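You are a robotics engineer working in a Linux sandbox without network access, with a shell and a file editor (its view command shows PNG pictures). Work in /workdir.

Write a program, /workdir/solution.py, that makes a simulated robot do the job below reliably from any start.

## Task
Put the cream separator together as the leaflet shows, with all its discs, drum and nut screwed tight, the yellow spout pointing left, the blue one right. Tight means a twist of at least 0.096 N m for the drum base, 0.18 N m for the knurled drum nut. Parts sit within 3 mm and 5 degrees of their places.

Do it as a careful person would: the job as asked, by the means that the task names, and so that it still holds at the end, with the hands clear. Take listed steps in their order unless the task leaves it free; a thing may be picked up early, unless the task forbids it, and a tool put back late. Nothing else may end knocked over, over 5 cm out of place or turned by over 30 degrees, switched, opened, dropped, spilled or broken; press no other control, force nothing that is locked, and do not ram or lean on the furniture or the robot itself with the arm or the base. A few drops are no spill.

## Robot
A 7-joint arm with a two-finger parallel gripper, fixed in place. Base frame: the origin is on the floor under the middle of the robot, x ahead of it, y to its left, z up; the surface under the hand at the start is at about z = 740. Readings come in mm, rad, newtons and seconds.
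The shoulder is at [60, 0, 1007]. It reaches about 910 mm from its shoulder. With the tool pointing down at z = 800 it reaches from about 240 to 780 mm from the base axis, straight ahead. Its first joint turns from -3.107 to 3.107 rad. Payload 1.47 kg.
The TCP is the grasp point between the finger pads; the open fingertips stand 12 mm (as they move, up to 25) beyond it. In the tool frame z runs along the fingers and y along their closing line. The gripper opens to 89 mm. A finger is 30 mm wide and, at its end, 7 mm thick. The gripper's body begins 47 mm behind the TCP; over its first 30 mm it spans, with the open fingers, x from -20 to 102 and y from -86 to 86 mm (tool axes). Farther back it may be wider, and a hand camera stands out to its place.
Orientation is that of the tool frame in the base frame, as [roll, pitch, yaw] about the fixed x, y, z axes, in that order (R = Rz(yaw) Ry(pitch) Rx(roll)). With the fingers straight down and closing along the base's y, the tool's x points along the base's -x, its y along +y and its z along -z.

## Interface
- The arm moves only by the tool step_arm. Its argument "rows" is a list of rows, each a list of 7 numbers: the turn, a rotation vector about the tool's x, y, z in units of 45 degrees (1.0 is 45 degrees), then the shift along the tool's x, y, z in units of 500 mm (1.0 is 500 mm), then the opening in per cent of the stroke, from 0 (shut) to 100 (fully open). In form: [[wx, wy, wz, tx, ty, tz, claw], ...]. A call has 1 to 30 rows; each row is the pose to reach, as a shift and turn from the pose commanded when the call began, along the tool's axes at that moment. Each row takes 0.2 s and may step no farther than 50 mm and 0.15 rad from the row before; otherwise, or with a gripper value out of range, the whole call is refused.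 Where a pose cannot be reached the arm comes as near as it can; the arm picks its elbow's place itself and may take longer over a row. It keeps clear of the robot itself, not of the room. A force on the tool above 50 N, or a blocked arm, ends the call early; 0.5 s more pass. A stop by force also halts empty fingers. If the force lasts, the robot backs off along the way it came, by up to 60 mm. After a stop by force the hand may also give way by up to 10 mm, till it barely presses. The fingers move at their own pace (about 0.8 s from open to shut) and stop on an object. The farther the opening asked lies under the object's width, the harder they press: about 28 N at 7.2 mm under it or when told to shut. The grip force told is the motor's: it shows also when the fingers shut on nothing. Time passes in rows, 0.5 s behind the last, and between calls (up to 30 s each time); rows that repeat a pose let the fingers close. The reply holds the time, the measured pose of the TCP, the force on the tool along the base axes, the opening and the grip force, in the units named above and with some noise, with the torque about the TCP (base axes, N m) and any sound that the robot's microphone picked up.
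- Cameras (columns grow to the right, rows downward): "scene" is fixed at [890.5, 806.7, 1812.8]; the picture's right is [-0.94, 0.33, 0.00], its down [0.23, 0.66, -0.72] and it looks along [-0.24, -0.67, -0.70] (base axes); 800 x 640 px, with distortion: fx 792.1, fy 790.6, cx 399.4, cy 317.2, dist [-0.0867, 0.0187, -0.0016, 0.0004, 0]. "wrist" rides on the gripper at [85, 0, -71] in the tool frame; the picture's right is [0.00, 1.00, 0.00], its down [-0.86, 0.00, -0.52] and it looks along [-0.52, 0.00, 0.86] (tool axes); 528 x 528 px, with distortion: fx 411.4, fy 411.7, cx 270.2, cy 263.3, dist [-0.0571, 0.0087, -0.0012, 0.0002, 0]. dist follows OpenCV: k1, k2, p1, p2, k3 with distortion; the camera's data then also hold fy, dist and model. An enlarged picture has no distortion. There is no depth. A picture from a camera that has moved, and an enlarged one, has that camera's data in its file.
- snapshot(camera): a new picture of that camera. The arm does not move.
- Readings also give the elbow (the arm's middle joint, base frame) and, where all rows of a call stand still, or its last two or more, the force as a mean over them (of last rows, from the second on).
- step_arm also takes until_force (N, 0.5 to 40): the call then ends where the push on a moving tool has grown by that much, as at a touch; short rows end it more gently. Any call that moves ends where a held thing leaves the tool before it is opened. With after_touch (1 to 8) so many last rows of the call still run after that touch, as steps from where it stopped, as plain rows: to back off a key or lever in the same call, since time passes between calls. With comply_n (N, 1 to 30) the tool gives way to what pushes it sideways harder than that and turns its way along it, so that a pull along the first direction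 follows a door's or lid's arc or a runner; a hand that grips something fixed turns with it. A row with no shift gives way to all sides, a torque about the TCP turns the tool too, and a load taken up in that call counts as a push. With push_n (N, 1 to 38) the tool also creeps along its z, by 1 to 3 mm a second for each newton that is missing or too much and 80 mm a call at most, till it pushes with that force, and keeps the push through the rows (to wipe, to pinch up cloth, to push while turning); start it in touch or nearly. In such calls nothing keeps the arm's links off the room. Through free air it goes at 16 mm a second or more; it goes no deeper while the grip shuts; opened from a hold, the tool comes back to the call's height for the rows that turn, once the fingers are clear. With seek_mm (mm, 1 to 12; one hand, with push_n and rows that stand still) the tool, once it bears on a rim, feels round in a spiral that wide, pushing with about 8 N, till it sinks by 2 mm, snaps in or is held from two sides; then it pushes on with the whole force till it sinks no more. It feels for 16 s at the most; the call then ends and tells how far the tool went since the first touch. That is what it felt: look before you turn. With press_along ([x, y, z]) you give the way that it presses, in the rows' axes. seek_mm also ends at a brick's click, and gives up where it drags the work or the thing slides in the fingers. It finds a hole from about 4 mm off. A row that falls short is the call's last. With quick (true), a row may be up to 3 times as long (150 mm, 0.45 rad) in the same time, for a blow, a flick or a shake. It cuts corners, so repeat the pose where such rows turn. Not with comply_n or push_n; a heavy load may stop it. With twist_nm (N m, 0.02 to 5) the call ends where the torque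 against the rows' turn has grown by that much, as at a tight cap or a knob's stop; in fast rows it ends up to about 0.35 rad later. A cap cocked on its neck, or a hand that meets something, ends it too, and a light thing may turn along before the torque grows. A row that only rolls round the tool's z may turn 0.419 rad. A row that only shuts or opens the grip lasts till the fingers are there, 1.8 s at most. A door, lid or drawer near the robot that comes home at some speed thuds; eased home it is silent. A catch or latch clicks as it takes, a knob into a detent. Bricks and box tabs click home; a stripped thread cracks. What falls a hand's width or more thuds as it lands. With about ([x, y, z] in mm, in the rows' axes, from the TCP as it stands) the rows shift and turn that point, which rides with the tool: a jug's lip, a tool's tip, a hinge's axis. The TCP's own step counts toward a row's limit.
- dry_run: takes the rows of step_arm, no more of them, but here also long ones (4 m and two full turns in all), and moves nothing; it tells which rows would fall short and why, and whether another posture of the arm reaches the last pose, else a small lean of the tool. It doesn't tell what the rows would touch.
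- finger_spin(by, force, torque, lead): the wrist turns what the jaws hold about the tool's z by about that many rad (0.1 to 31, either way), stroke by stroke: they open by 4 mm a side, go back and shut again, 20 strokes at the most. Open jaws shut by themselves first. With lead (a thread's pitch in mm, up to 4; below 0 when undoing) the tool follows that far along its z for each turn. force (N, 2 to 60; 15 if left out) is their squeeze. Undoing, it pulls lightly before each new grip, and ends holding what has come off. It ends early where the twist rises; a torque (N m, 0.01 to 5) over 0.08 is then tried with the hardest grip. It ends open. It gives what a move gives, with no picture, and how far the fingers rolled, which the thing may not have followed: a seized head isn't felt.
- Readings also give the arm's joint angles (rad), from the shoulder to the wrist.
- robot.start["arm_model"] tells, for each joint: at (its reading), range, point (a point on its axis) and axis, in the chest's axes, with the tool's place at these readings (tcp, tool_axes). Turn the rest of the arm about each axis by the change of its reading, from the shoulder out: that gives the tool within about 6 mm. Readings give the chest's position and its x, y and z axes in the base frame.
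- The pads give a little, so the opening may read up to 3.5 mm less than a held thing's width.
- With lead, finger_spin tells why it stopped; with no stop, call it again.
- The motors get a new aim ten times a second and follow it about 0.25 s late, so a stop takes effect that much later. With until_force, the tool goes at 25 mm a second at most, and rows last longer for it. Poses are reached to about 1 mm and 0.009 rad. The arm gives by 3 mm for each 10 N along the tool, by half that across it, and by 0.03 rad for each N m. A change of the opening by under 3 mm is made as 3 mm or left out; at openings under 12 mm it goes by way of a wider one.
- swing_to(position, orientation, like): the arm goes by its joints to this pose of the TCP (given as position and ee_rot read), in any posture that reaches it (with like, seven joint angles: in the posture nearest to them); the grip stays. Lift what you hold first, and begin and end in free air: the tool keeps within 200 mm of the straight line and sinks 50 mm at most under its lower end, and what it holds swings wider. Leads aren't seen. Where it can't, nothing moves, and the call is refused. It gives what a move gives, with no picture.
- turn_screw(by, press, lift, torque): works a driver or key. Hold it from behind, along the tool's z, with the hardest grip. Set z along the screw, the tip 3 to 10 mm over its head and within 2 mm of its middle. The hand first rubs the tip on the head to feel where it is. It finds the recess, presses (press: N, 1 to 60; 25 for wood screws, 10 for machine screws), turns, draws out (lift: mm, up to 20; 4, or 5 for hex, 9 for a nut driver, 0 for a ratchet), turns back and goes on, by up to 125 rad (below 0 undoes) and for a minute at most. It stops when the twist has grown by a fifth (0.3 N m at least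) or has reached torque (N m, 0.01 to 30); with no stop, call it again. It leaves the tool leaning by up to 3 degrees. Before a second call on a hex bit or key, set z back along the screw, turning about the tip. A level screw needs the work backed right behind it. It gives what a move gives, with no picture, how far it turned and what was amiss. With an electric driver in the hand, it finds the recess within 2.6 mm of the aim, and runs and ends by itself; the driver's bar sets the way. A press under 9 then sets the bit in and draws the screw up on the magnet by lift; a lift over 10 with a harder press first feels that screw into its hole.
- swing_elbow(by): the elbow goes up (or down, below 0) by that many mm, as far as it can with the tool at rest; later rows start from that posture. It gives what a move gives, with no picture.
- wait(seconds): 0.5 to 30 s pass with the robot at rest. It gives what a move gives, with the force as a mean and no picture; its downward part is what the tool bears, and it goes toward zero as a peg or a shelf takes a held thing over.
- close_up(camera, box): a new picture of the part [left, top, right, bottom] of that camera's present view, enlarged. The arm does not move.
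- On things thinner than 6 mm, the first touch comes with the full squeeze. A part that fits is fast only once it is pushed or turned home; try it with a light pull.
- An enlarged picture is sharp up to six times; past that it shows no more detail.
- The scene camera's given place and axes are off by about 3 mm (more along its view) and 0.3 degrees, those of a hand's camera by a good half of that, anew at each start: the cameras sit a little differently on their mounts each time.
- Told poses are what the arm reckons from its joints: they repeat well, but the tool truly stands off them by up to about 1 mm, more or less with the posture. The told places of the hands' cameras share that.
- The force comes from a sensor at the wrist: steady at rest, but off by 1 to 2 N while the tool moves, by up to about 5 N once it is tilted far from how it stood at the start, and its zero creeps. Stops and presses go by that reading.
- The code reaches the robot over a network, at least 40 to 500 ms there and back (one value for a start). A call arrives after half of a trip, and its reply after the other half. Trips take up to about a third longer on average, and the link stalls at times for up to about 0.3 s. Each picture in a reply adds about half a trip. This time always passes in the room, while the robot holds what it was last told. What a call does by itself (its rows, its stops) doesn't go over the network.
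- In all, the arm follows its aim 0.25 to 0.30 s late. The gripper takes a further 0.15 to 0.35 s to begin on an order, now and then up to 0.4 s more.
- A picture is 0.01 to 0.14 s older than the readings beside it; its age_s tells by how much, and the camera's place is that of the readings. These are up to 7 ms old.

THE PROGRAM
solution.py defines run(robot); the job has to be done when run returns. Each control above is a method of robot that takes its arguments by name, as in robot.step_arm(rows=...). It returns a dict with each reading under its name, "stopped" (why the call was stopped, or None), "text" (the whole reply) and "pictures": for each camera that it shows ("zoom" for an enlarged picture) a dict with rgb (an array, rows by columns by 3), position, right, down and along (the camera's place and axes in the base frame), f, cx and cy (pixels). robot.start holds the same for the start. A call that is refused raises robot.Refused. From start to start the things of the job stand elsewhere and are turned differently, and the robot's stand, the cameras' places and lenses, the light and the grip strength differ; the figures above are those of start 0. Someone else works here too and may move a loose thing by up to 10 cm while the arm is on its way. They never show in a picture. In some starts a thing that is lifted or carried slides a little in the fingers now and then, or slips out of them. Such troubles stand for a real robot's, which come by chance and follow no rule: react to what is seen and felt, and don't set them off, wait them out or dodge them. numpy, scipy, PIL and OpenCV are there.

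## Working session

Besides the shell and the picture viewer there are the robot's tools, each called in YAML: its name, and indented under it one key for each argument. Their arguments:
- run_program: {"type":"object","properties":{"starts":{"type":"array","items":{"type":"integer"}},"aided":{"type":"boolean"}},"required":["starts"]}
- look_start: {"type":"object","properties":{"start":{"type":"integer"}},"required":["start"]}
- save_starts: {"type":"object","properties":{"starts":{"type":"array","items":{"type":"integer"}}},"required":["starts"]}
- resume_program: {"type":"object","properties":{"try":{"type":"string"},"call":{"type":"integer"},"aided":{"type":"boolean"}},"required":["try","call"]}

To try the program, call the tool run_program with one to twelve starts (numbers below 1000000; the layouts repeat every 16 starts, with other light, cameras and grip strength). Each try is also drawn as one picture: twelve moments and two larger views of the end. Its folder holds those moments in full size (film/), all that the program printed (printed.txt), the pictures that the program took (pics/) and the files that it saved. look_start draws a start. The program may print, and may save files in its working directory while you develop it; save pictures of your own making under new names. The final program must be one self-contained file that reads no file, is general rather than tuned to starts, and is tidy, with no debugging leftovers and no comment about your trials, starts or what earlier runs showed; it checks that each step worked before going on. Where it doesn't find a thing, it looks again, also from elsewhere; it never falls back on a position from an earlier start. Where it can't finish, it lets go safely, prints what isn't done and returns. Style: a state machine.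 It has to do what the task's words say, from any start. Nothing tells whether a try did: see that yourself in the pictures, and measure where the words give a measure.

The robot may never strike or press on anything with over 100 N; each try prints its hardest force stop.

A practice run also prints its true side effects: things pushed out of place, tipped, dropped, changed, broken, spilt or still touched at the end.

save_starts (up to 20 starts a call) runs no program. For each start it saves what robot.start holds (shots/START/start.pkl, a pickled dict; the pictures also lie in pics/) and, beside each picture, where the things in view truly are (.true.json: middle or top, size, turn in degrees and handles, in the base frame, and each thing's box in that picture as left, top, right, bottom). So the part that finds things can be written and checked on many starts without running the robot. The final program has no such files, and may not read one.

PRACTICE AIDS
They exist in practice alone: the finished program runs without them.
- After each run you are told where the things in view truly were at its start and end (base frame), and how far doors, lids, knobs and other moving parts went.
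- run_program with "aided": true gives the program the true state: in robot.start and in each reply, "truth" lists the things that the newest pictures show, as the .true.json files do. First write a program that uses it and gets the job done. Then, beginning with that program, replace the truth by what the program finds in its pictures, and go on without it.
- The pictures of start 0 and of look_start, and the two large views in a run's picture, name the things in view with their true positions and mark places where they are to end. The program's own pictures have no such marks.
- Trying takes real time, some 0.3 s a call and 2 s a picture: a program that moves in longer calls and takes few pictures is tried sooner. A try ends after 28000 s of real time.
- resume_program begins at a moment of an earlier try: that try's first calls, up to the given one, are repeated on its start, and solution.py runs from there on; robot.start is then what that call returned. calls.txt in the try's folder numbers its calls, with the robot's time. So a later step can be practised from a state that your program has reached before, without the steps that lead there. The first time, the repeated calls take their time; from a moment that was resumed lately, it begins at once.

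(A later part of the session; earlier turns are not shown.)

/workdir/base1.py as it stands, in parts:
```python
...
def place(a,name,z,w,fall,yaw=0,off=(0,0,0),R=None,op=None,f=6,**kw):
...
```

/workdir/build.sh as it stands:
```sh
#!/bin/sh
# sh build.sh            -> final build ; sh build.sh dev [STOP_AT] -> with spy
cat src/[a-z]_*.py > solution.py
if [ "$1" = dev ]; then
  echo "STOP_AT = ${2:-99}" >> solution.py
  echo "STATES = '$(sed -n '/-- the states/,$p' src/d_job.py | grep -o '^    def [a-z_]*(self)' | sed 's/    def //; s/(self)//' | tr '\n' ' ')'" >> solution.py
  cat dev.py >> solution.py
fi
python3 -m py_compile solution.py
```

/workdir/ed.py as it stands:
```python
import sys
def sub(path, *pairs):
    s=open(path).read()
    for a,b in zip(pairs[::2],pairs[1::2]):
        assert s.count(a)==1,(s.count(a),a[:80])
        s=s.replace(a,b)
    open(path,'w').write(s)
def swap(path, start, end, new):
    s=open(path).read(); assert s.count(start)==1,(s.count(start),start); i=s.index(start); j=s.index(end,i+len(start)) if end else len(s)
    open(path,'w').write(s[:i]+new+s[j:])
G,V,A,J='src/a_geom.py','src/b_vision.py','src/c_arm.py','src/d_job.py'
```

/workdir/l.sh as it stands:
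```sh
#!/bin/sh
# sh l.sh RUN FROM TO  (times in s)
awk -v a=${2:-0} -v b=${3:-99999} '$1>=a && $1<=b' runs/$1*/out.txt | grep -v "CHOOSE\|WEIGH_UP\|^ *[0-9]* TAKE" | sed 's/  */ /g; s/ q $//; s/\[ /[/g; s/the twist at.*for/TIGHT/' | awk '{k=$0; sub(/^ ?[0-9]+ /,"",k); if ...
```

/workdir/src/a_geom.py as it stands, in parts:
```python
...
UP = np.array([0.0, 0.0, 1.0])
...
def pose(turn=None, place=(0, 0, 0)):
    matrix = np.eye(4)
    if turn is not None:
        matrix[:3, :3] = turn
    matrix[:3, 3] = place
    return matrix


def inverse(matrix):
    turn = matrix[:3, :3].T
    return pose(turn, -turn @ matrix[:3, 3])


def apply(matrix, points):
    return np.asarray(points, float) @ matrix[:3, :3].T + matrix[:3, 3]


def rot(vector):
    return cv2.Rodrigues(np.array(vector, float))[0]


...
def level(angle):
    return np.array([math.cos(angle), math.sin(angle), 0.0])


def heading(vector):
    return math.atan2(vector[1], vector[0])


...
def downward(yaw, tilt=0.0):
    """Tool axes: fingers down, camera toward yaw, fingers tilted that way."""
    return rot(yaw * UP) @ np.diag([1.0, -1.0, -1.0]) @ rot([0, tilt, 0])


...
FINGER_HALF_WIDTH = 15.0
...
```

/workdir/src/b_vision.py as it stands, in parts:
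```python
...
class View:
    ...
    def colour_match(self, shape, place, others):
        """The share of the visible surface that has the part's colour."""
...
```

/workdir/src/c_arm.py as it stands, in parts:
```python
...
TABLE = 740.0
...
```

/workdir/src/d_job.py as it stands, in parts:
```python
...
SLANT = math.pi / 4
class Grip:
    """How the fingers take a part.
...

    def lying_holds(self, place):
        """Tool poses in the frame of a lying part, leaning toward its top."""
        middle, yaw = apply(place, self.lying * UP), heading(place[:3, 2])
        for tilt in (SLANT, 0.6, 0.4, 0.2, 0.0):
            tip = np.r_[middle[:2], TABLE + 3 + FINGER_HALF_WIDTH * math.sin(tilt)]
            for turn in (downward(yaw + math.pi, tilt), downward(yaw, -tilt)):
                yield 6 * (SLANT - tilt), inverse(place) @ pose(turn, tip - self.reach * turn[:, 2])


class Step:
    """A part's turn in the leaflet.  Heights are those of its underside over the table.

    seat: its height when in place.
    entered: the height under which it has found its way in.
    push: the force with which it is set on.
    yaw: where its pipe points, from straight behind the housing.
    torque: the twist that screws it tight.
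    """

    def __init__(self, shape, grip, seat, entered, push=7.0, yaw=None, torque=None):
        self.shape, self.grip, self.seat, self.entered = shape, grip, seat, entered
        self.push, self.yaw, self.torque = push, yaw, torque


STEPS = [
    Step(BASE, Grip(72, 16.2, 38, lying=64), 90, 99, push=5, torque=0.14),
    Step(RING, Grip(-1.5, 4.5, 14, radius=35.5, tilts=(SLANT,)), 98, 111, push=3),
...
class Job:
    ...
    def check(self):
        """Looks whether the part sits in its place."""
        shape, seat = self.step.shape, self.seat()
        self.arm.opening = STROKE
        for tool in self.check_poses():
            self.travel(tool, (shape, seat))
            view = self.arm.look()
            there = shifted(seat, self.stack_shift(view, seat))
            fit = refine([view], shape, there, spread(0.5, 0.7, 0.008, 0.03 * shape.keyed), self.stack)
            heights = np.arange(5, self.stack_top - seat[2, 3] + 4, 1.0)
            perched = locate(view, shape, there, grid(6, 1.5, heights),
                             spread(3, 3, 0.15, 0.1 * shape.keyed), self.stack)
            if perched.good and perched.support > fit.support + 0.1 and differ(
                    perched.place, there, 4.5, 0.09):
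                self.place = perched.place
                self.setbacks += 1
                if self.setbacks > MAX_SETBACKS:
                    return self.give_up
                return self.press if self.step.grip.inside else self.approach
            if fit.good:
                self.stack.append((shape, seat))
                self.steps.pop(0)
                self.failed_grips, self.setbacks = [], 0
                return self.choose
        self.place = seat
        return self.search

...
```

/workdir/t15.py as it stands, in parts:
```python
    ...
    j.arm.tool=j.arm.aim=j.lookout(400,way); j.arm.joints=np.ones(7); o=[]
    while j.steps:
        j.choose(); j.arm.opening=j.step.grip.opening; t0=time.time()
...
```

View /workdir/v/a.png

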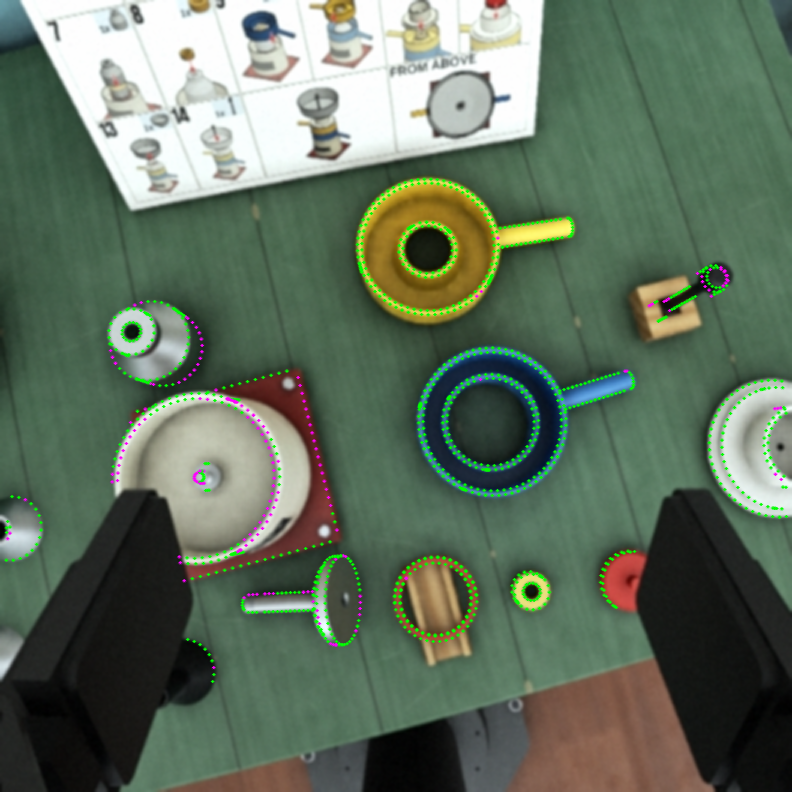

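```bash
cd /workdir && cat > /tmp/e.py <<'EOF'
import sys; sys.path.insert(0,'/workdir')
from ed import *
swap(J,'    def lying_holds(self','class Step:',
'''    def lying_holds(self, place):
        """Tool poses in the frame of a lying part, leaning toward its top and to a side."""
        middle, yaw = apply(place, self.lying * UP), heading(place[:3, 2])
        for tilt, roll in itertools.product((SLANT, 0.6, 0.4, 0.2, 0), (0, 0.14, -0.14, 0.28, -0.28)):
            aside = rot(roll * level(yaw))
            low = (FINGER_HALF_WIDTH * math.sin(tilt)
                   + (self.opening / 2 + 7) * abs(math.tan(roll)))
            tip = middle + (TABLE + 3 + low - middle[2]) * aside[:, 2]
            for turn in (aside @ downward(yaw + math.pi, tilt), aside @ downward(yaw, -tilt)):
                yield (6 * (SLANT - tilt) + 8 * abs(roll),
                       inverse(place) @ pose(turn, tip - self.reach * turn[:, 2]))


''')
sub(J,'Grip(72, 16.2, 38, lying=64)','Grip(72, 16.2, 36, lying=58)',
'            if fit.good:\n                self.stack.append','            if fit.good and view.colour_match(shape, fit.place, self.stack) > 0.45:\n                self.stack.append')
EOF
python3 /tmp/e.py; sed -i 's/^    while j.steps:/    while len(j.steps)>19-int(os.environ.get("K",19)):/' t15.py; (K=1 python3 t15.py 3 0 9 > /tmp/p0.txt 2>&1 & K=1 python3 t15.py 2 6 > /tmp/p1.txt 2>&1; wait); cat /tmp/p[01].txt; sh build.sh dev
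```

```text
3 stock 19 25 s back 304.88617757269003
base r359 s1.4 t-0.2 c16.5>s1.4 t1.4 r634 lean0.25(1s) chk3 -0.3
0 stock 19 21 s back 323.62088115657957
base r303 s-0.7 t0.8 c12.7>s-0.2 t-0.9 r354 lean0.25(1s) chk3 -0.4
9 stock 19 23 s back 390.49597142946766
base r369 s-0.7 t-0.4 c10.8>s-1.3 t1.5 r663 lean0.00(1s) chk3 -0.3
2 stock 19 25 s back 342.60909972511695
base r361 s1.2 t0.6 c11.2>s0.1 t-1.0 r426 lean0.25(1s) chk3 -0.1
6 stock 19 24 s back 394.4834114847603
base r417 s-1.1 t0.8 c11.4>s0.7 t-0.9 r493 lean0.25(1s) chk3 -0.3
```

run_program:
  starts: [0,1,3,5]
  aided: true

```text
start 0: the program ran to its end; ended at 697 s after 347 calls; force stops 0; side effects: none; picture: runs/021_start0/film.png
truly, at the start (base frame, mm): rubber ring middle [193.0, -267.0, 752.0], turned -135.0 degrees; disc cone middle [331.0, -177.0, 773.0], turned -128.0 degrees; separator disc middle [456.0, 42.0, 752.0], turned -145.0 degrees; separator disc middle [536.0, 87.0, 752.0], turned -138.0 degrees; separator disc middle [670.0, 223.0, 752.0], turned -102.0 degrees; separator disc middle [485.0, -184.0, 752.0], turned -97.0 degrees; separator disc middle [687.0, 18.0, 752.0], turned -36.0 degrees; separator disc middle [814.0, 75.0, 752.0], turned -81.0 degrees; separator disc middle [557.0, -59.0, 752.0], turned 8.0 degrees; brass disc middle [829.0, -69.0, 758.0], turned -132.0 degrees; drum cover middle [547.0, -385.0, 778.0], turned 102.0 degrees; milk spout middle [246.0, -440.0, 764.0], turned -139.0 degrees; cream spout middle [407.0, -558.0, 760.0], turned -148.0 degrees; float chamber middle [-7.0, -539.0, 767.0], turned -7.0 degrees; float middle [51.0, -396.0, 754.0], turned -148.0 degrees; separator bowl middle [785.0, -238.0, 791.0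], turned 44.0 degrees
truly, at the end (base frame, mm): rubber ring middle [416.0, -289.0, 840.0], turned 173.0 degrees; disc cone middle [416.0, -288.0, 878.0], turned -153.0 degrees; separator disc middle [456.0, 42.0, 752.0], turned -145.0 degrees; separator disc middle [536.0, 87.0, 752.0], turned -138.0 degrees; separator disc middle [670.0, 223.0, 752.0], turned -102.0 degrees; separator disc middle [416.0, -289.0, 861.0], turned -111.0 degrees; separator disc middle [687.0, 18.0, 752.0], turned -36.0 degrees; separator disc middle [814.0, 75.0, 752.0], turned -81.0 degrees; separator disc middle [416.0, -289.0, 865.0], turned -57.0 degrees; brass disc middle [829.0, -69.0, 758.0], turned -132.0 degrees; drum cover middle [547.0, -385.0, 778.0], turned 102.0 degrees; milk spout middle [246.0, -440.0, 764.0], turned -139.0 degrees; cream spout middle [407.0, -558.0, 760.0], turned -148.0 degrees; float chamber middle [-7.0, -539.0, 767.0], turned -7.0 degrees; float middle [51.0, -396.0, 754.0], turned -148.0 degrees; separator bowl middle [785.0, -238.0, 791.0], turned 44.0 degrees
drum base: stopped in row 5: the held thing left the tool; the commanded pose is now the measured one
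drum base: it is not in the fingers
drum base: it is no longer where it was seen
rubber ring: stopped in row 7: the held thing left the tool; the commanded pose is now the measured one
rubber ring: it is not in the fingers
rubber ring: the hand finds no room to take it
rubber ring: the hand finds no room to take it
rubber ring: the hand finds no room to take it
Not done: steel disc, steel disc, steel disc, steel disc, steel disc, steel disc, steel disc, brass disc, drum cover, drum nut, blue spout, yellow spout, float chamber, float, bowl, milk tap

start 1: the program ran to its end; ended at 648 s after 342 calls; force stops 0; side effects: none; picture: runs/021_start1/film.png
truly, at the start (base frame, mm): rubber ring middle [434.0, -336.0, 742.0], turned -125.0 degrees; disc cone middle [411.0, -51.0, 773.0], turned -145.0 degrees; separator disc middle [404.0, 158.0, 752.0], turned 126.0 degrees; separator disc middle [394.0, 264.0, 752.0], turned 68.0 degrees; separator disc middle [425.0, 409.0, 752.0], turned -179.0 degrees; separator disc middle [537.0, 161.0, 752.0], turned -92.0 degrees; separator disc middle [533.0, 268.0, 752.0], turned -76.0 degrees; separator disc middle [553.0, 412.0, 752.0], turned 146.0 degrees; separator disc middle [521.0, 33.0, 752.0], turned -114.0 degrees; brass disc middle [632.0, 221.0, 758.0], turned -173.0 degrees; drum cover middle [453.0, -154.0, 778.0], turned -92.0 degrees; milk spout middle [596.0, -335.0, 764.0], turned -100.0 degrees; cream spout middle [775.0, -336.0, 760.0], turned -96.0 degrees; float chamber middle [393.0, -581.0, 767.0], turned 108.0 degrees; float middle [540.0, -625.0, 754.0], turned 88.0 degrees; separator bowl middle [728.0, 60.0, 791.0], turned 1.0 degrees
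truly, at the end (base frame, mm): rubber ring middle [598.0, -110.0, 840.0], turned 116.0 degrees; disc cone middle [598.0, -110.0, 878.0], turned -159.0 degrees; separator disc middle [599.0, -110.0, 870.0], turned 128.0 degrees; separator disc middle [394.0, 264.0, 752.0], turned 68.0 degrees; separator disc middle [425.0, 409.0, 752.0], turned -179.0 degrees; separator disc middle [598.0, -110.0, 865.0], turned -118.0 degrees; separator disc middle [599.0, -110.0, 874.0], turned -67.0 degrees; separator disc middle [553.0, 412.0, 752.0], turned 146.0 degrees; separator disc middle [598.0, -110.0, 861.0], turned -117.0 degrees; brass disc middle [632.0, 221.0, 758.0], turned -173.0 degrees; drum cover middle [453.0, -154.0, 778.0], turned -92.0 degrees; milk spout middle [596.0, -335.0, 764.0], turned -100.0 degrees; cream spout middle [775.0, -336.0, 760.0], turned -96.0 degrees; float chamber middle [393.0, -581.0, 767.0], turned 108.0 degrees; separator bowl middle [728.0, 60.0, 791.0], turned 1.0 degrees; drum base middle [598.0, -110.0, 881.0], turned -95.0 degrees
drum base: it is no longer where it was seen
Not done: steel disc, steel disc, steel disc, steel disc, steel disc, steel disc, steel disc, brass disc, drum cover, drum nut, blue spout, yellow spout, float chamber, float, bowl, milk tap

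start 3: the program ran to its end; ended at 181 s after 88 calls; force stops 0; side effects: none; picture: runs/021_start3/film.png
truly, at the start (base frame, mm): rubber ring middle [390.0, -117.0, 752.0], turned -90.0 degrees; disc cone middle [380.0, 132.0, 773.0], turned 163.0 degrees; separator disc middle [333.0, 317.0, 752.0], turned 163.0 degrees; separator disc middle [332.0, 402.0, 752.0], turned 91.0 degrees; separator disc middle [376.0, 507.0, 752.0], turned 18.0 degrees; separator disc middle [499.0, 167.0, 752.0], turned -121.0 degrees; separator disc middle [435.0, 306.0, 752.0], turned 37.0 degrees; separator disc middle [500.0, 500.0, 752.0], turned 17.0 degrees; separator disc middle [553.0, 267.0, 752.0], turned -97.0 degrees; brass disc middle [540.0, 384.0, 758.0], turned -93.0 degrees; drum cover middle [688.0, 80.0, 778.0], turned 163.0 degrees; milk spout middle [536.0, -246.0, 764.0], turned -87.0 degrees; cream spout middle [707.0, -234.0, 760.0], turned -92.0 degrees; float chamber middle [440.0, -473.0, 767.0], turned -163.0 degrees; float middle [357.0, -299.0, 754.0], turned -100.0 degrees; separator bowl middle [753.0, 320.0, 791.0], turned 43.0 degrees
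truly, at the end (base frame, mm): rubber ring middle [390.0, -117.0, 752.0], turned -90.0 degrees; disc cone middle [380.0, 132.0, 773.0], turned 163.0 degrees; separator disc middle [333.0, 317.0, 752.0], turned 163.0 degrees; separator disc middle [332.0, 402.0, 752.0], turned 91.0 degrees; separator disc middle [376.0, 507.0, 752.0], turned 18.0 degrees; separator disc middle [499.0, 167.0, 752.0], turned -121.0 degrees; separator disc middle [435.0, 306.0, 752.0], turned 37.0 degrees; separator disc middle [500.0, 500.0, 752.0], turned 17.0 degrees; separator disc middle [553.0, 267.0, 752.0], turned -97.0 degrees; brass disc middle [540.0, 384.0, 758.0], turned -93.0 degrees; drum cover middle [688.0, 80.0, 778.0], turned 163.0 degrees; milk spout middle [536.0, -246.0, 764.0], turned -87.0 degrees; cream spout middle [707.0, -234.0, 760.0], turned -92.0 degrees; float chamber middle [440.0, -473.0, 767.0], turned -163.0 degrees; float middle [357.0, -299.0, 754.0], turned -100.0 degrees; separator bowl middle [753.0, 320.0, 791.0], turned 43.0 degrees
drum base: the hand finds no room to take it
drum base: the hand finds no room to take it
drum base: the hand finds no room to take it
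drum base: the hand finds no room to take it
drum base: the hand finds no room to take it
drum base: the hand finds no room to take it
drum base: the hand finds no room to take it
drum base: the hand finds no room to take it
drum base: the hand finds no room to take it
Not done: drum base, rubber ring, disc cone, steel disc, steel disc, steel disc, steel disc, steel disc, steel disc, steel disc, brass disc, drum cover, drum nut, blue spout, yellow spout, float chamber, float, bowl, milk tap

start 5: the program ran to its end; ended at 1154 s after 644 calls; force stops 0; side effects: none; picture: runs/021_start5/film.png
truly, at the start (base frame, mm): rubber ring middle [298.0, -161.0, 748.0], turned -104.0 degrees; disc cone middle [339.0, -1.0, 773.0], turned 112.0 degrees; separator disc middle [286.0, 237.0, 752.0], turned -96.0 degrees; separator disc middle [286.0, 365.0, 752.0], turned 80.0 degrees; separator disc middle [353.0, 508.0, 752.0], turned 173.0 degrees; separator disc middle [429.0, 278.0, 752.0], turned -115.0 degrees; separator disc middle [386.0, 379.0, 752.0], turned -131.0 degrees; separator disc middle [520.0, 472.0, 752.0], turned -125.0 degrees; separator disc middle [542.0, 251.0, 752.0], turned 123.0 degrees; brass disc middle [533.0, 361.0, 758.0], turned -104.0 degrees; drum cover middle [501.0, 142.0, 778.0], turned -92.0 degrees; milk spout middle [483.0, -239.0, 764.0], turned -79.0 degrees; cream spout middle [650.0, -235.0, 760.0], turned -89.0 degrees; float chamber middle [419.0, -453.0, 767.0], turned -179.0 degrees; float middle [298.0, -374.0, 754.0], turned 174.0 degrees; separator bowl middle [746.0, 253.0, 791.0], turned 65.0 degrees
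truly, at the end (base frame, mm): milk spout middle [498.0, -51.0, 869.0], turned -90.0 degrees; cream spout middle [499.0, 29.0, 907.0], turned 90.0 degrees; float chamber middle [498.0, -11.0, 948.0], turned -134.0 degrees; separator bowl middle [497.0, -12.0, 1019.0], turned 109.0 degrees; milk tap middle [497.0, -12.0, 1036.0], turned -45.0 degrees
float chamber: it is no longer where it was seen
bowl: there is no clear way
bowl: there is no clear way
The separator is put together.
```

```bash
cd /workdir && sh l.sh 021_start5 330 9999 110 | grep -v "housing s\|shift\|grip\|plan\|APPROACH\|PUT_ON" | awk '/CHECK/{c=1} /lower|CHOOSE|!!|RECOVER|SEARCH|spin|PRESS|SOUND|dry/{print; c=0; next} c{print}' | grep -v "lower free z -\?[0-2]\.[0-9] " | cut -c1-105
```

```text
 349 lower free z 183.2 F [0.6 -0.9 -0.1]
 352 lower TOUCH z 170.2 F [1.1 -0.8 0.9]
 356 CHECK steel disc #182
 361 fit #185 disc s0.82 v0.83 d[0.9 0.1 0.2] lean 0.1 rot 0.1 true [-1.4 -0.1 -0.4] tilt 0
 361 fit #185 disc s0.78 v0.85 d[4.7 -3.6 5.5] lean 1.9 rot 1.9 true [-4.9 3.5 -5.6] tilt 0
 367 fit #189 disc s0.78 v1.00 d[-1.4 -1.4 0.7] lean 0.0 rot 0.0 true [-0. 0.6 0.9] tilt 0
 370 fit #192 disc s0.64 v0.28 d[0.5 -0.1 0.2] lean 0.1 rot 0.0 true [-0.5 0.7 0.7] tilt 0
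 384 lower free z 183.3 F [0.7 -0.4 0.3]
 388 lower TOUCH z 169.4 F [0.7 -0.4 0.7]
 391 CHECK steel disc #207
 396 fit #210 disc s0.81 v0.85 d[0.5 -0.2 0.3] lean 0.1 rot 0.1 true [-1. -0.7 0.4] tilt 0
 396 fit #210 disc s0.81 v0.85 d[0.9 -0.6 0.9] lean 0.4 rot 0.4 true [-1.4 -0.4 -0.2] tilt 0
 402 fit #214 disc s0.72 v1.00 d[-0.3 -1.2 0.3] lean 0.1 rot 0.0 true [0.3 -0.3 0.3] tilt 0
 405 fit #217 disc s0.54 v0.29 d[0.3 -0.1 -0. ] lean 0.1 rot 0.0 true [-0. -0.3 0.3] tilt 0
 421 lower free z 182.6 F [0.6 -1.1 -0.3]
 424 lower TOUCH z 169.5 F [0.4 -0.6 0.9]
 428 CHECK steel disc #233
 433 fit #236 disc s0.80 v0.84 d[0. 0.2 0.3] lean 0.2 rot 0.2 true [-0.5 -0.1 0.2] tilt 0
 433 fit #236 disc s0.81 v0.84 d[0.4 -0.2 0.7] lean 0.4 rot 0.4 true [-0.8 0.2 -0.2] tilt 0
 440 fit #240 disc s0.74 v1.00 d[-0.5 -1.2 0.3] lean 0.1 rot 0.1 true [-0.1 0.3 0.5] tilt 0
 440 fit #240 disc s0.74 v1.00 d[-0.6 -1.2 0.3] lean 0.1 rot 0.1 true [-0.1 0.3 0.5] tilt 0
 442 fit #243 disc s0.50 v0.26 d[0.5 0.1 0.1] lean 0.1 rot 0.0 true [-0.7 0.2 0.4] tilt 0
 460 lower free z 183.7 F [0.2 -0.5 0.1]
 463 lower TOUCH z 169.8 F [0.7 -0.6 1.3]
 467 CHECK steel disc #260
 472 fit #263 disc s0.84 v0.84 d[0.4 -0.4 0.4] lean 0.1 rot 0.1 true [-0.9 0.4 -0. ] tilt 0
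 472 fit #263 disc s0.84 v0.84 d[0.6 -0.6 0.7] lean 0.3 rot 0.3 true [-1.1 0.6 -0.3] tilt 0
 478 fit #267 disc s0.74 v1.00 d[-1.3 -0.5 0.9] lean 0.0 rot 0.1 true [0.2 -0.6 0.6] tilt 0
 478 fit #267 disc s0.74 v1.00 d[-1.3 -0.5 0.9] lean 0.0 rot 0.1 true [0.2 -0.6 0.5] tilt 0
 481 fit #270 disc s0.45 v0.27 d[0.1 -0.2 0.3] lean 0.0 rot 0.0 true [0.1 -0.5 0.3] tilt 0
 497 lower free z 183.4 F [0.1 -1.2 -0.3]
 501 lower TOUCH z 170.7 F [0.2 -1. 0.5]
 504 CHECK steel disc #286
 509 fit #289 disc s0.81 v0.85 d[0.1 0.3 0.2] lean 0.1 rot 0.1 true [-0.6 -0.2 0.1] tilt 0
 509 fit #289 disc s0.81 v0.85 d[0.2 0.1 0.4] lean 0.3 rot 0.3 true [-0.7 -0.1 -0.2] tilt 0
 516 fit #293 disc s0.79 v1.00 d[-1. -1.1 0.3] lean 0.1 rot 0.1 true [0.3 0. 0.4] tilt 0
 519 fit #296 disc s0.52 v0.26 d[0.8 0.2 -0.4] lean 0.0 rot 0.0 true [-0.5 -0.2 0.8] tilt 0
 535 lower free z 182.1 F [0. -0.8 0. ]
 538 lower TOUCH z 169.5 F [-0.1 -1. 0.5]
 542 CHECK steel disc #311
 547 fit #314 disc s0.77 v0.84 d[0.7 0.2 -0.1] lean 0.2 rot 0.2 true [-1.1 -0.2 0.2] tilt 0
 547 fit #314 disc s0.77 v0.84 d[0.9 -0. 0.2] lean 0.4 rot 0.4 true [-1.4 0.1 -0.1] tilt 0
 553 swing [-0.017, -0.553, -0.005, 2.023, -0.002, 0.99, 0.0]
 558 fit #321 disc s0.93 v1.00 d[-1.8 -0.8 0.7] lean 0.1 rot 0.1 true [0.3 -0.1 1.2] tilt 0
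 558 fit #321 disc s0.94 v1.00 d[-1.8 -0.8 0.7] lean 0.1 rot 0.1 true [0.3 -0.1 1.2] tilt 0
 561 fit #324 disc s0.92 v1.00 d[0. 0.2 0.2] lean 0.2 rot 0.1 true [0.3 -0.3 1. ] tilt 0
 578 lower free z 153.0 F [-0.7 -0.2 -0.4]
 581 lower free z 137.5 F [-2.8 0.1 3.6]
 585 CHECK brass disc #339
 588 fit #342 disc s0.87 v0.90 d[0.4 -0.5 -0.1] lean 0.1 rot 0.1 true [-0.9 -0.4 0.2] tilt 0
 588 fit #342 disc s0.87 v0.90 d[0.4 -0.5 -0.1] lean 0.2 rot 0.2 true [-1. -0.4 0.1] tilt 0
 593 fit #346 cover s0.83 v1.00 d[-1.5 -0.2 0.4] lean 0.0 rot 0.0 true [-0.5 -0.8 0.2] tilt 0
 596 fit #349 cover s0.83 v1.00 d[-0.1 -0.2 0. ] lean 0.0 rot 0.0 true [-0.4 -0.6 0.1] tilt 0
 612 lower free z 123.8 F [-0.1 -0.6 -1.5]
 615 lower TOUCH z 114.0 F [-1.1 0.4 -1.3]
 619 CHECK drum cover #364
 622 fit #367 cover s0.92 v0.95 d[-0.1 -0.3 -0.3] lean 0.1 rot 0.1 true [-0.5 -0.6 -0.1] tilt 0
 622 fit #367 cover s0.92 v0.95 d[-0.2 -0.3 -0.3] lean 0.2 rot 0.2 true [-0.5 -0.6 -0.1] tilt 0
 627 fit #371 nut s0.91 v1.00 d[-1.9 0.5 1.1] lean 0.1 rot 0.0 
 627 fit #371 nut s0.93 v1.00 d[-2. 0.4 1.3] lean 0.1 rot 0.0 
 630 fit #374 nut s0.95 v1.00 d[0.7 -0.3 0.8] lean 0.0 rot 0.0 
 648 lower TOUCH z 189.7 F [-0.3 -0.1 -0.6]
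 717 spin [498.1, -9.4, 953.9] 18.326 None 50.6
 782 spin [497.7, -10.0, 949.8] 15.708 None 50.6
 820 spin [497.7, -9.4, 948.5] 4.032 TIGHT 50.6
 824 CHECK drum nut #396
 827 fit #399 nut s0.89 v1.00 d[0.8 -0. 0.6] lean 0.2 rot 0.2 
 827 fit #399 nut s0.90 v1.00 d[1.5 -0. 1.3] lean 0.1 rot 0.1 
 832 fit #403 spout s0.94 v0.93 d[-1.2 -0.2 0.5] lean 0.2 rot 0.1 
 835 fit #406 spout s0.84 v0.63 d[-0.4 -0.4 -0.1] lean 0.1 rot 0.1 
 835 fit #406 spout s0.83 v0.63 d[-0.4 -0.5 -0.1] lean 0.2 rot 0.1 
 852 lower free z 118.0 F [0. -0.4 -1.2]
 856 lower free z 103.7 F [0.3 -1.3 0.7]
 859 CHECK blue spout #422
 863 fit #425 spout s0.91 v0.90 d[0.9 -0.9 -0.3] lean 0.3 rot 0.3 
 863 fit #425 spout s0.55 v0.91 d[4.8 -3.7 4.7] lean 1.7 rot 2.4 
 868 fit #429 spout s0.95 v0.92 d[-1.4 0.8 0.3] lean 0.1 rot 0.2 
 871 fit #432 spout s0.83 v0.72 d[-0.4 -0.3 -0.4] lean 0.1 rot 0.1 
 890 lower free z 160.7 F [0.1 -0.7 -0.9]
 895 lower free z 145.8 F [0.5 -0.6 1.3]
 898 CHECK yellow spout #449
 902 fit #452 spout s0.80 v0.17 d[0.4 -0.4 -43.1] lean 0.0 rot 180.0 true [-0.9 -40.5 -0.5] tilt 0
 902 fit #452 spout s0.89 v0.85 d[0.4 -0.2 -1.5] lean 0.1 rot 0.1 
 902 fit #452 spout s0.59 v0.85 d[-1.2 -0.1 0.9] lean 1.6 rot 1.9 
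 910 fit #457 chamber s0.75 v1.00 d[-0.7 0.8 0.3] lean 0.2 rot 0.2 true [-2.5 0.2 0.3] tilt 0
 913 fit #460 chamber s0.74 v1.00 d[-0.4 0.2 -0.7] lean 0.1 rot 0.1 true [-2.1 -0. 1. ] tilt 0
 928 lower free z 194.9 F [-0.1 -1.1 -0.9]
 932 lower free z 180.2 F [-0.2 -0.6 -0.6]
 936 CHECK float chamber #475
 938 fit #478 spout s0.79 v0.21 d[1. -0.5 -33.5] lean 0.0 rot 90.0 true [-0.5 39.6 -2.7] tilt 0
 938 fit #478 chamber s0.39 v1.00 d[1.3 -0.8 0.6] lean 0.5 rot 0.5 true [-1.1 -0.1 -2.2] tilt 0
 938 fit #478 chamber s0.52 v1.00 d[4.6 0.6 3.8] lean 1.3 rot 1.3 true [-4.4 -1. -5.5] tilt 0
 941 fit #482 chamber s0.46 v1.00 d[-1. 0. -0.4] lean 1.2 rot 0.1 true [-3.4 -1.1 -5. ] tilt 0
 941 fit #482 chamber s0.48 v1.00 d[-1.6 -0.1 -0.4] lean 1.2 rot 0.2 true [-2.8 -1. -5.1] tilt 0
 941 !! Setback it is no longer where it was seen
 941 RECOVER float chamber #482 q [-0.2 -0.1 0.2 1.7 0. 1.5 -0. ]
 944 CHECK float chamber #484
 947 fit #487 spout s0.84 v0.21 d[1.1 -0.8 -34.9] lean 0.0 rot 90.0 true [-0.6 39.9 -1.3] tilt 0
 947 fit #487 chamber s0.79 v1.00 d[1.4 -1. -1.4] lean 0.0 rot 0.0 true [-0.9 0.1 -0.3] tilt 0
 947 fit #487 chamber s0.54 v1.00 d[4.8 -3. 4.3] lean 1.3 rot 1.3 true [-4.6 1.5 -6. ] tilt 0
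 953 fit #491 float s0.77 v1.00 d[-0.7 1.5 -0.6] lean 0.1 rot 0.0 true [-1.6 0.6 1.1] tilt 0
 953 fit #491 float s0.77 v1.00 d[-0.7 1.6 -0.6] lean 0.1 rot 0.0 true [-1.6 0.6 1.1] tilt 0
 955 fit #494 float s0.89 v0.86 d[-0.2 0.7 -0.6] lean 0.1 rot 0.0 true [-1.4 -0.1 1.7] tilt 0
 974 lower free z 211.9 F [-0.4 -0.8 -0.9]
 977 lower free z 197.6 F [-0.2 -0.7 -0.8]
 981 CHECK float #511
 985 fit #514 chamber s0.34 v1.00 d[1.1 -0.7 -17.9] lean 0.0 rot 0.0 true [-0.6 -0.2 -1.5] tilt 0
 985 fit #514 float s0.31 v0.47 d[0.4 -0.2 -0.6] lean 0.5 rot 0.5 true [2. -2.6 -1.1] tilt 0
 985 fit #514 float s0.52 v0.47 d[-0. -2.9 -0. ] lean 4.1 rot 4.1 true [1.6 -0.4 -1.6] tilt 0
 989 fit #517 chamber s0.81 v1.00 d[0.6 -0.6 -19.4] lean 0.0 rot 0.0 true [-0.1 -0.3 -0.1] tilt 0
 989 fit #517 float s0.51 v0.47 d[1.5 -0.8 -0.8] lean 0.4 rot 0.4 true [1.1 -2.1 -0.9] tilt 0
 989 fit #517 float s0.86 v0.49 d[2.5 -2.6 -2. ] lean 0.4 rot 0.4 true [-0. -0.2 0.3] tilt 0
 989 dry row 23, 24 (row 23: the arm is stretched; short by 83.0 mm and 0.0 rad; another posture of the a
 989 dry row 25, 26 (row 25: the arm is stretched; short by 41.0 mm and 0.0 rad; another posture of the a
 989 dry row 25, 26 (row 25: the arm is stretched; short by 83.0 mm and 0.0 rad; another posture of the a
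 989 dry row 18, 19 (row 18: the arm is stretched; short by 59.0 mm and 0.0 rad; another posture of the a
 989 dry row 21, 22 (row 21: the arm is stretched; short by 59.0 mm and 0.0 rad; another posture of the a
 989 dry row 23, 24 (row 23: the arm is stretched; short by 59.0 mm and 0.0 rad; another posture of the a
 989 dry row 24 (row 24: the arm is stretched; short by 18.0 mm and 0.0 rad; another posture of the arm r
 989 dry row 25 (row 25: the arm is stretched; short by 18.0 mm and 0.0 rad; no clear posture reaches the
 989 dry row 30 (row 30: the arm is stretched; short by 18.0 mm and 0.0 rad; no clear posture reaches the
 989 !! Setback there is no clear way
 989 RECOVER bowl #528 q [-0.2 -0. 0.4 1.8 -0.3 1.5 -1.1]
 996 CHECK bowl #530
 1000 fit #533 chamber s0.77 v0.19 d[-1. 0.3 -47. ] lean 0.0 rot 0.0 true [1.5 -1.2 -1.7] tilt 0
 1000 fit #533 bowl s0.21 v1.00 d[-0.9 0.2 0.1] lean 0.3 rot 0.3 true [248.1 263.1 -230.2] tilt 0
 1000 fit #533 bowl s0.21 v1.00 d[2. 1.5 4.4] lean 0.2 rot 0.2 true [245.3 261.7 -234.5] tilt 0
 1010 fit #537 chamber s0.66 v0.20 d[-0.5 -3.2 -48.2] lean 0.0 rot 0.0 true [1. 2.2 -0.4] tilt 0
 1010 fit #537 bowl s0.16 v1.00 d[-0.3 -3. -0.7] lean 0.4 rot 0.4 true [247.9 265.8 -229.3] tilt 0
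 1010 fit #537 bowl s0.22 v1.00 d[1.1 -7. 6.5] lean 1.0 rot 1.0 true [245.5 270.1 -236.5] tilt 0
 1016 fit #540 chamber s0.00 v0.00 d[0. 0. -47.] lean 0.0 rot 0.0 true [0.5 -0.9 -1.7] tilt 0
 1016 fit #540 bowl s0.18 v1.00 d[0. -0.1 -0.5] lean 0.2 rot 0.2 true [247.5 263.3 -229.6] tilt 0
 1016 fit #540 bowl s0.22 v1.00 d[0.5 -5.3 4.4] lean 2.3 rot 2.3 true [245. 268. -234.4] tilt 0
 1016 SEARCH bowl #540
 1040 dry row 26, 27 (row 26: the arm is stretched; short by 82.0 mm and 0.0 rad; another posture of the 
 1040 dry row 30 (row 30: the arm is stretched; short by 82.0 mm and 0.0 rad; no clear posture reaches th
 1040 dry row 30 (row 30: the arm is stretched; short by 77.0 mm and 0.0 rad; no clear posture reaches th
 1040 dry row 30 (row 30: the arm is stretched; short by 79.0 mm and 0.0 rad; no clear posture reaches th
 1040 !! Setback there is no clear way
 1040 RECOVER bowl #566 q [0.5 -0.7 0.4 2. 0.5 1.1 -0.4]
 1047 SEARCH bowl #568
 1053 dry row 14, 15 (row 14: the arm is stretched; short by 89.0 mm and 0.0 rad; another posture of the 
 1053 dry row 24, 25 (row 24: the arm is stretched; short by 89.0 mm and 0.0 rad; another posture of the 
 1053 dry row 23, 24 (row 23: the arm is stretched; short by 88.0 mm and 0.0 rad; another posture of the 
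 1053 dry row 15, 16 (row 15: the arm is stretched; short by 71.0 mm and 0.0 rad; another posture of the 
 1053 dry row 24, 25 (row 24: the arm is stretched; short by 69.0 mm and 0.0 rad; another posture of the 
 1053 dry row 24, 25 (row 24: the arm is stretched; short by 70.0 mm and 0.0 rad; another posture of the 
 1053 dry row 17 (row 17: the arm is stretched; short by 21.0 mm and 0.0 rad; another posture of the arm 
 1053 dry row 24 (row 24: the arm is stretched; short by 26.0 mm and 0.0 rad; another posture of the arm 
 1053 dry row 24 (row 24: the arm is stretched; short by 25.0 mm and 0.0 rad; another posture of the arm 
 1053 dry row 17 (row 17: the arm is stretched; short by 13.0 mm and 0.0 rad; another posture of the arm 
 1053 dry row 24 (row 24: the arm is stretched; short by 13.0 mm and 0.0 rad; another posture of the arm 
 1053 dry row 24 (row 24: the arm is stretched; short by 14.0 mm and 0.0 rad; another posture of the arm 
 1082 lower free z 241.5 F [-0.8 -0.6 -2.7]
 1086 lower free z 226.6 F [-0.4 -0.3 -2.9]
 1090 CHECK bowl #607
 1096 fit #610 chamber s0.33 v0.19 d[-1.9 0.4 -47.2] lean 0.0 rot 0.0 true [1.4 -1.3 -1.4] tilt 0
 1096 fit #610 bowl s0.49 v1.00 d[-0.1 -0.1 -0.3] lean 0.6 rot 0.6 true [-0.2 -2.3 -1.8] tilt 0
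 1096 fit #610 bowl s0.59 v1.00 d[-1.1 -1.8 0.7] lean 0.8 rot 0.8 true [0.7 0.5 -2.8] tilt 0
 1106 fit #614 chamber s0.70 v0.19 d[-1.7 0.4 -47.2] lean 0.0 rot 0.0 true [1.2 -1.3 -1.5] tilt 0
 1106 fit #614 bowl s0.81 v1.00 d[-1.8 0. -1.5] lean 0.4 rot 0.4 true [1.1 -1.6 -0.5] tilt 0
 1106 fit #614 bowl s0.54 v1.00 d[-3.5 0.7 3. ] lean 0.2 rot 0.2 true [2.9 -2.7 -5.1] tilt 0
 1115 fit #619 tap s0.52 v1.00 d[0.4 1. -0.3] lean 0.6 rot 0.6 
 1115 fit #619 tap s0.74 v1.00 d[-1.1 2.6 0.1] lean 1.3 rot 0.8 
 1119 fit #622 tap s0.75 v1.00 d[1.5 -1.1 0.9] lean 2.2 rot 0.9 
 1123 lower free z 3.5 F [-0.5 -0.8 -0.9]
 1138 lower free z 259.6 F [-0.7 -0.4 -1.2]
 1142 lower free z 238.6 F [-0.5 -0.7 -1.6]
 1143 lower free z 235.4 F [-0.6 -0.8 2.8]
 1147 CHECK milk tap #639
 1150 fit #642 bowl s0.56 v0.95 d[-0.3 -0.5 -7.7] lean 0.0 rot 0.0 true [-1.2 -1.5 -0.8] tilt 0
 1150 fit #642 tap s0.85 v0.94 d[-0.7 -0.9 -1.2] lean 0.9 rot 0.9 
 1150 fit #642 tap s0.86 v0.88 d[3.9 -1.6 -1. ] lean 3.1 rot 3.1 
 1150 FINISH milk tap #642
 1154 END
```

View /workdir/runs/021_start5/film.png

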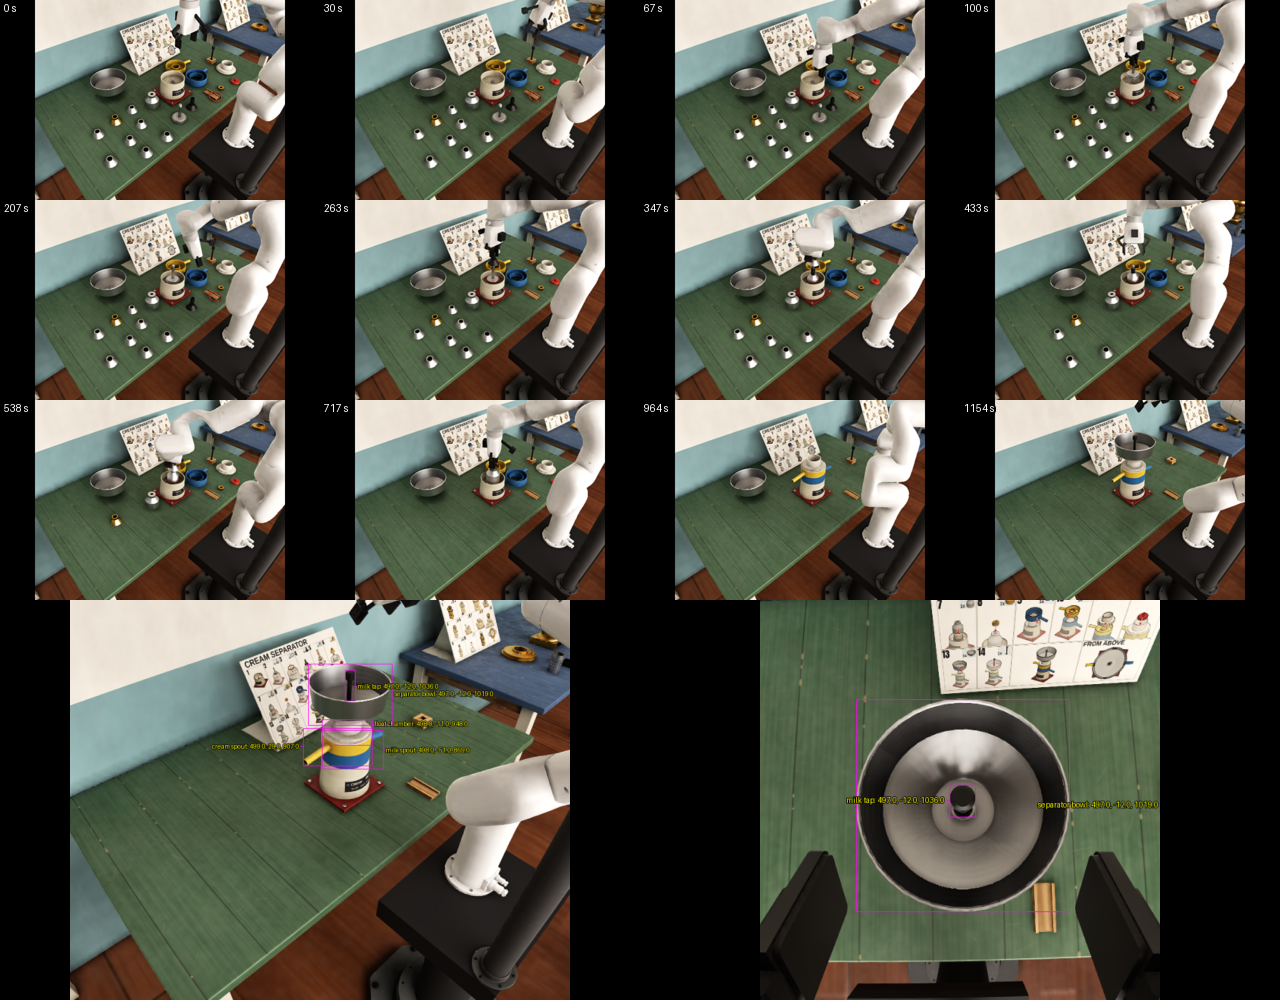

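```bash
cd /workdir && sh l.sh 021_start5 955 980 110; sh l.sh 021_start1 0 9999 110 | tail -24 | grep -v "housing s"; sh l.sh 021_start0 0 9999 110 | tail -16 | grep -v "housing s"
```

```text
 955 fit #494 float s0.89 v0.86 d[-0.2 0.7 -0.6] lean 0.1 rot 0.0 true [-1.4 -0.1 1.7] tilt 0
 960 lower free z -2.5 F [-0.2 -0.7 -0.5]
 960 fit #498 float s0.91 v0.82 d[-0.1 -0. -0.2] lean 0.0 rot 0.0 true [-1.3 -0.1 2. ] tilt 0
 962 grip (0.0,) 12.8
 964 fit #501 float s0.92 v0.71 d[0.3 1.4 -0.2] lean 0.5 rot 0.2 true [-0.7 -0.6 2.1] tilt 0
 964 PUT_ON float #501
 970 fit #504 float s0.84 v0.71 d[-0. 0.1 -0. ] lean 0.1 rot 0.2 true [0.4 0.2 1.4] tilt 0
 970 fit #504 chamber s0.63 v0.81 d[1.1 -1.2 -1.9] lean 0.0 rot 0.0 true [-0.6 0.2 0.2] tilt 0
 970 stack shift [1.1 -1.2 -1.9]
 974 lower free z 211.9 F [-0.4 -0.8 -0.9]
 977 lower free z 197.6 F [-0.2 -0.7 -0.8]
 979 grip (27,) 26.9
 592 PRESS steel disc #316
 603 lower TOUCH z 130.4 F [0.4 0.3 0.3]
 605 CHECK steel disc #321
 609 stack shift [0.3 -0.5 0.1]
 609 fit #324 disc s0.37 v0.83 d[0.1 -0.3 -0.3] lean 0.3 rot 0.3 true [1.1 1.1 1.2] tilt 0
 609 fit #324 disc s0.84 v0.82 d[1.5 -0.7 13.2] lean 0.1 rot 0.1 true [0.7 1.4 0.7] tilt 0
 609 PRESS steel disc #324
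 620 lower TOUCH z 130.2 F [0.5 0.5 0.7]
 622 CHECK steel disc #329
 626 stack shift [-0.1 -0.6 0.2]
 626 fit #332 disc s0.34 v0.84 d[-0.1 -0.6 0.2] lean 0.2 rot 0.2 true [1.2 1.3 0.7] tilt 0
 626 fit #332 disc s0.83 v0.85 d[1.1 -1.1 13.2] lean 0.2 rot 0.2 true [1.1 1.8 0.7] tilt 0
 626 PRESS steel disc #332
 637 lower TOUCH z 130.2 F [0.5 0.9 1. ]
 639 CHECK steel disc #337
 643 stack shift [0.6 -0.6 0.1]
 643 fit #340 disc s0.39 v0.83 d[0.4 -0.4 -0.1] lean 0.3 rot 0.3 true [0.7 1.2 1. ] tilt 0
 643 fit #340 disc s0.83 v0.82 d[1.7 -0.8 13.4] lean 0.1 rot 0.1 true [0.5 1.6 0.5] tilt 0
 643 GIVE_UP steel disc #340
 646 grip (0,) 0.0
 648 END
 667 lower TOUCH z 121.6 F [-0.8 0.4 1.2]
 669 CHECK steel disc #334
 673 stack shift [0.1 -0.5 -0.1]
 673 fit #337 disc s0.47 v0.83 d[0.1 -0.8 0.6] lean 0.7 rot 0.7 true [-1.5 -0.5 -0.4] tilt 0
 673 fit #337 disc s0.86 v0.86 d[1.4 -5.4 9. ] lean 1.5 rot 1.5 true [-2.7 3.6 -4.8] tilt 0
 673 PRESS steel disc #337
 686 lower TOUCH z 122.0 F [-0.3 0.5 1.7]
 688 CHECK steel disc #342
 692 stack shift [0.3 0. -0.6]
 692 fit #345 disc s0.47 v0.83 d[0.6 0. 0.2] lean 0.7 rot 0.7 true [-2. -1.4 -0.1] tilt 0
 692 fit #345 disc s0.86 v0.85 d[5.2 -0.2 8.4] lean 1.6 rot 1.6 true [-6.2 -1.3 -4.3] tilt 0
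 692 GIVE_UP steel disc #345
 695 grip (0,) 0.0
 697 END
```

```bash
cd /workdir && sh l.sh 021_start0 90 480 120 | grep -v "housing s\|shift\|grip\|lower free" | cut -c1-100 | head -70; sh l.sh 021_start3 60 130 150 | head
```

```text
 98 fit #49 base s0.69 v1.00 d[-1.7 -0.3 0.4] lean 108.0 rot 1.8 
 98 fit #49 base s0.69 v1.00 d[-1.7 -0.1 0.5] lean 108.0 rot 1.8 
 101 fit #52 base s0.63 v1.00 d[0.7 -0.4 1. ] lean 108.8 rot 0.8 
 101 fit #52 base s0.64 v0.99 d[0.8 -0.6 0.4] lean 108.9 rot 0.9 
 107 fit #55 base s0.68 v1.00 d[-0.7 0.1 0.1] lean 108.1 rot 0.8 
 111 !! Setback stopped in row 5: the held thing left the tool; the commanded pose is now the measur
 111 RECOVER drum base #57 q [-0. -0.3 0.3 3. -1.5 0.6 2.3]
 113 !! Setback it is not in the fingers
 113 RECOVER drum base #59 q [0. -0.3 0.3 3. -1.4 0.6 2.2]
 117 SEARCH drum base #61
 121 stock 19 of 19
 121 APPROACH drum base #64
 121 plan r 301 swivel -0.79 tilt 0.78
 128 fit #68 base s0.54 v1.00 d[-1.5 -0.2 0.2] lean 108.3 rot 0.1 
 128 fit #68 base s0.67 v1.00 d[-1.8 -1.1 -0.5] lean 108.0 rot 1.1 
 131 fit #71 base s0.57 v0.98 d[0.3 -0.3 0.2] lean 107.9 rot 0.1 
 131 fit #71 base s0.49 v0.98 d[1.5 0.6 0.7] lean 108.6 rot 0.6 
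 131 !! Setback it is no longer where it was seen
 131 RECOVER drum base #71 q [-0.1 -0.5 0.4 3. -1. 0.7 1.9]
 134 SEARCH drum base #73
 138 stock 19 of 19
 138 APPROACH drum base #76
 138 plan r 301 swivel -0.78 tilt 0.78
 146 fit #80 base s0.55 v1.00 d[-1.6 0.2 0.4] lean 108.4 rot 0.1 
 146 fit #80 base s0.70 v1.00 d[-1.9 -0.9 -0.7] lean 108.1 rot 1.1 
 149 fit #83 base s0.57 v0.98 d[0.3 -0.6 0.3] lean 107.9 rot 0.1 
 149 fit #83 base s0.56 v0.98 d[0.2 -0.7 0.5] lean 108.0 rot 0.1 
 155 fit #86 base s0.71 v1.00 d[-0.3 -0.2 -1.1] lean 108.0 rot 0.1 
 155 fit #86 base s0.70 v1.00 d[-0.3 -0.1 -1. ] lean 108.1 rot 0.1 
 159 fit #89 base s0.66 v0.80 d[1. -0. -0.3] lean 108.2 rot 4.4 
 159 fit #89 base s0.42 v0.86 d[-0.4 -0.5 0.7] lean 108.2 rot 3.0 
 159 SET_DOWN drum base #89
 166 fit #92 base s0.80 v0.81 d[-0.5 0.8 -0.6] lean 14.6 rot 0.5 
 170 lower TOUCH z 8.6 F [0.2 0.3 -1.6]
 173 SEARCH drum base #95
 178 stock 19 of 19
 178 APPROACH drum base #98
 178 plan r 353 swivel -0.08 tilt -0.00
 183 fit #102 base s0.89 v1.00 d[-0.8 -0.6 -0.1] lean 0.1 rot 0.1 
 183 fit #102 base s0.88 v1.00 d[-0.8 -0.6 -0.1] lean 0.1 rot 0.1 
 186 fit #105 base s0.90 v1.00 d[-0.3 -0.2 -0.6] lean 0.2 rot 0.1 
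 190 fit #108 base s0.87 v1.00 d[0.1 -0.1 -0.3] lean 0.4 rot 0.2 
 195 fit #111 base s0.82 v0.81 d[-0.4 -0.8 -0.5] lean 0.4 rot 0.4 
 195 PUT_ON drum base #111
 199 fit #114 base s0.83 v0.81 d[-0. 0. -0.1] lean 0.2 rot 0.0 
 206 lower TOUCH z 93.5 F [-0.5 -3.1 -2.6]
 206 SCREW drum base #118
 272 spin [416.8, -288.4, 928.7] 18.151 None 25.2
 296 spin [418.0, -288.1, 928.6] 0.524 TIGHT 25.2
 300 CHECK drum base #126
 303 fit #129 base s0.82 v1.00 d[0.4 0.4 -0.3] lean 0.3 rot 0.3 
 303 fit #129 base s0.82 v1.00 d[0.4 0.4 -0.3] lean 0.4 rot 0.4 
 303 APPROACH rubber ring #129
 303 plan r 265 swivel 1.07 tilt 0.78
 309 fit #133 ring s0.82 v1.00 d[-0.5 -0.2 1.4] lean 0.2 rot 0.6 true [-2. 0.2 1.8] tilt 0
 312 fit #136 ring s0.82 v0.68 d[-0.5 0.2 0.3] lean 0.4 rot 0.1 true [-1.4 -0. 1.6] tilt 0
 315 fit #139 ring s0.78 v0.70 d[0.1 0.1 -0.2] lean 0.1 rot 0.4 true [-1.6 -0.2 1.8] tilt 0
 320 fit #142 ring s0.64 v0.57 d[-1.1 -0.7 0.1] lean 2.2 rot 1.9 true [-1.9 -0.5 2.5] tilt 3
 320 fit #142 ring s0.80 v0.56 d[-1.3 -0.7 0.9] lean 2.8 rot 3.2 true [-1.9 -0.6 1.6] tilt 3
 320 PUT_ON rubber ring #142
 322 !! Setback stopped in row 7: the held thing left the tool; the commanded pose is now the measur
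 322 RECOVER rubber ring #144 q [-0.3 -0.9 -1. 2.9 0.1 0.6 -1.4]
 324 !! Setback it is not in the fingers
 324 RECOVER rubber ring #146 q [-0.3 -0.9 -1. 2.8 0.1 0.7 -1.3]
 328 SEARCH rubber ring #148
 334 stock 18 of 18
 334 APPROACH rubber ring #151
 334 plan r 290 swivel 1.84 tilt 0.76
 341 fit #155 ring s0.86 v1.00 d[-1.2 1.5 1.2] lean 7.8 rot 3.2 true [-2.3 -2.1 1.5] tilt 8
 341 fit #155 ring s0.85 v1.00 d[-1.2 1.5 1.2] lean 7.8 rot 3.3 true [-2.3 -2.1 1.5] tilt 8
 69 lower TOUCH z 876.7 F [-0.1 0.1 0.1]
 70 calib rim 851.5 [-1.8 1.2 -0.7] [1.6 0.8 1.8] housing [547.9 41.3 740.1] yaw 0.1
 70 stock 19 of 19
 70 APPROACH drum base #46
 70 !! Setback the hand finds no room to take it
 70 RECOVER drum base #46 q [0.4 -0.1 -0.3 2.3 -0. 0.9 0. ]
 102 grip (36,) 36.0
 104 SEARCH drum base #48
 108 stock 19 of 19
 108 APPROACH drum base #51
```

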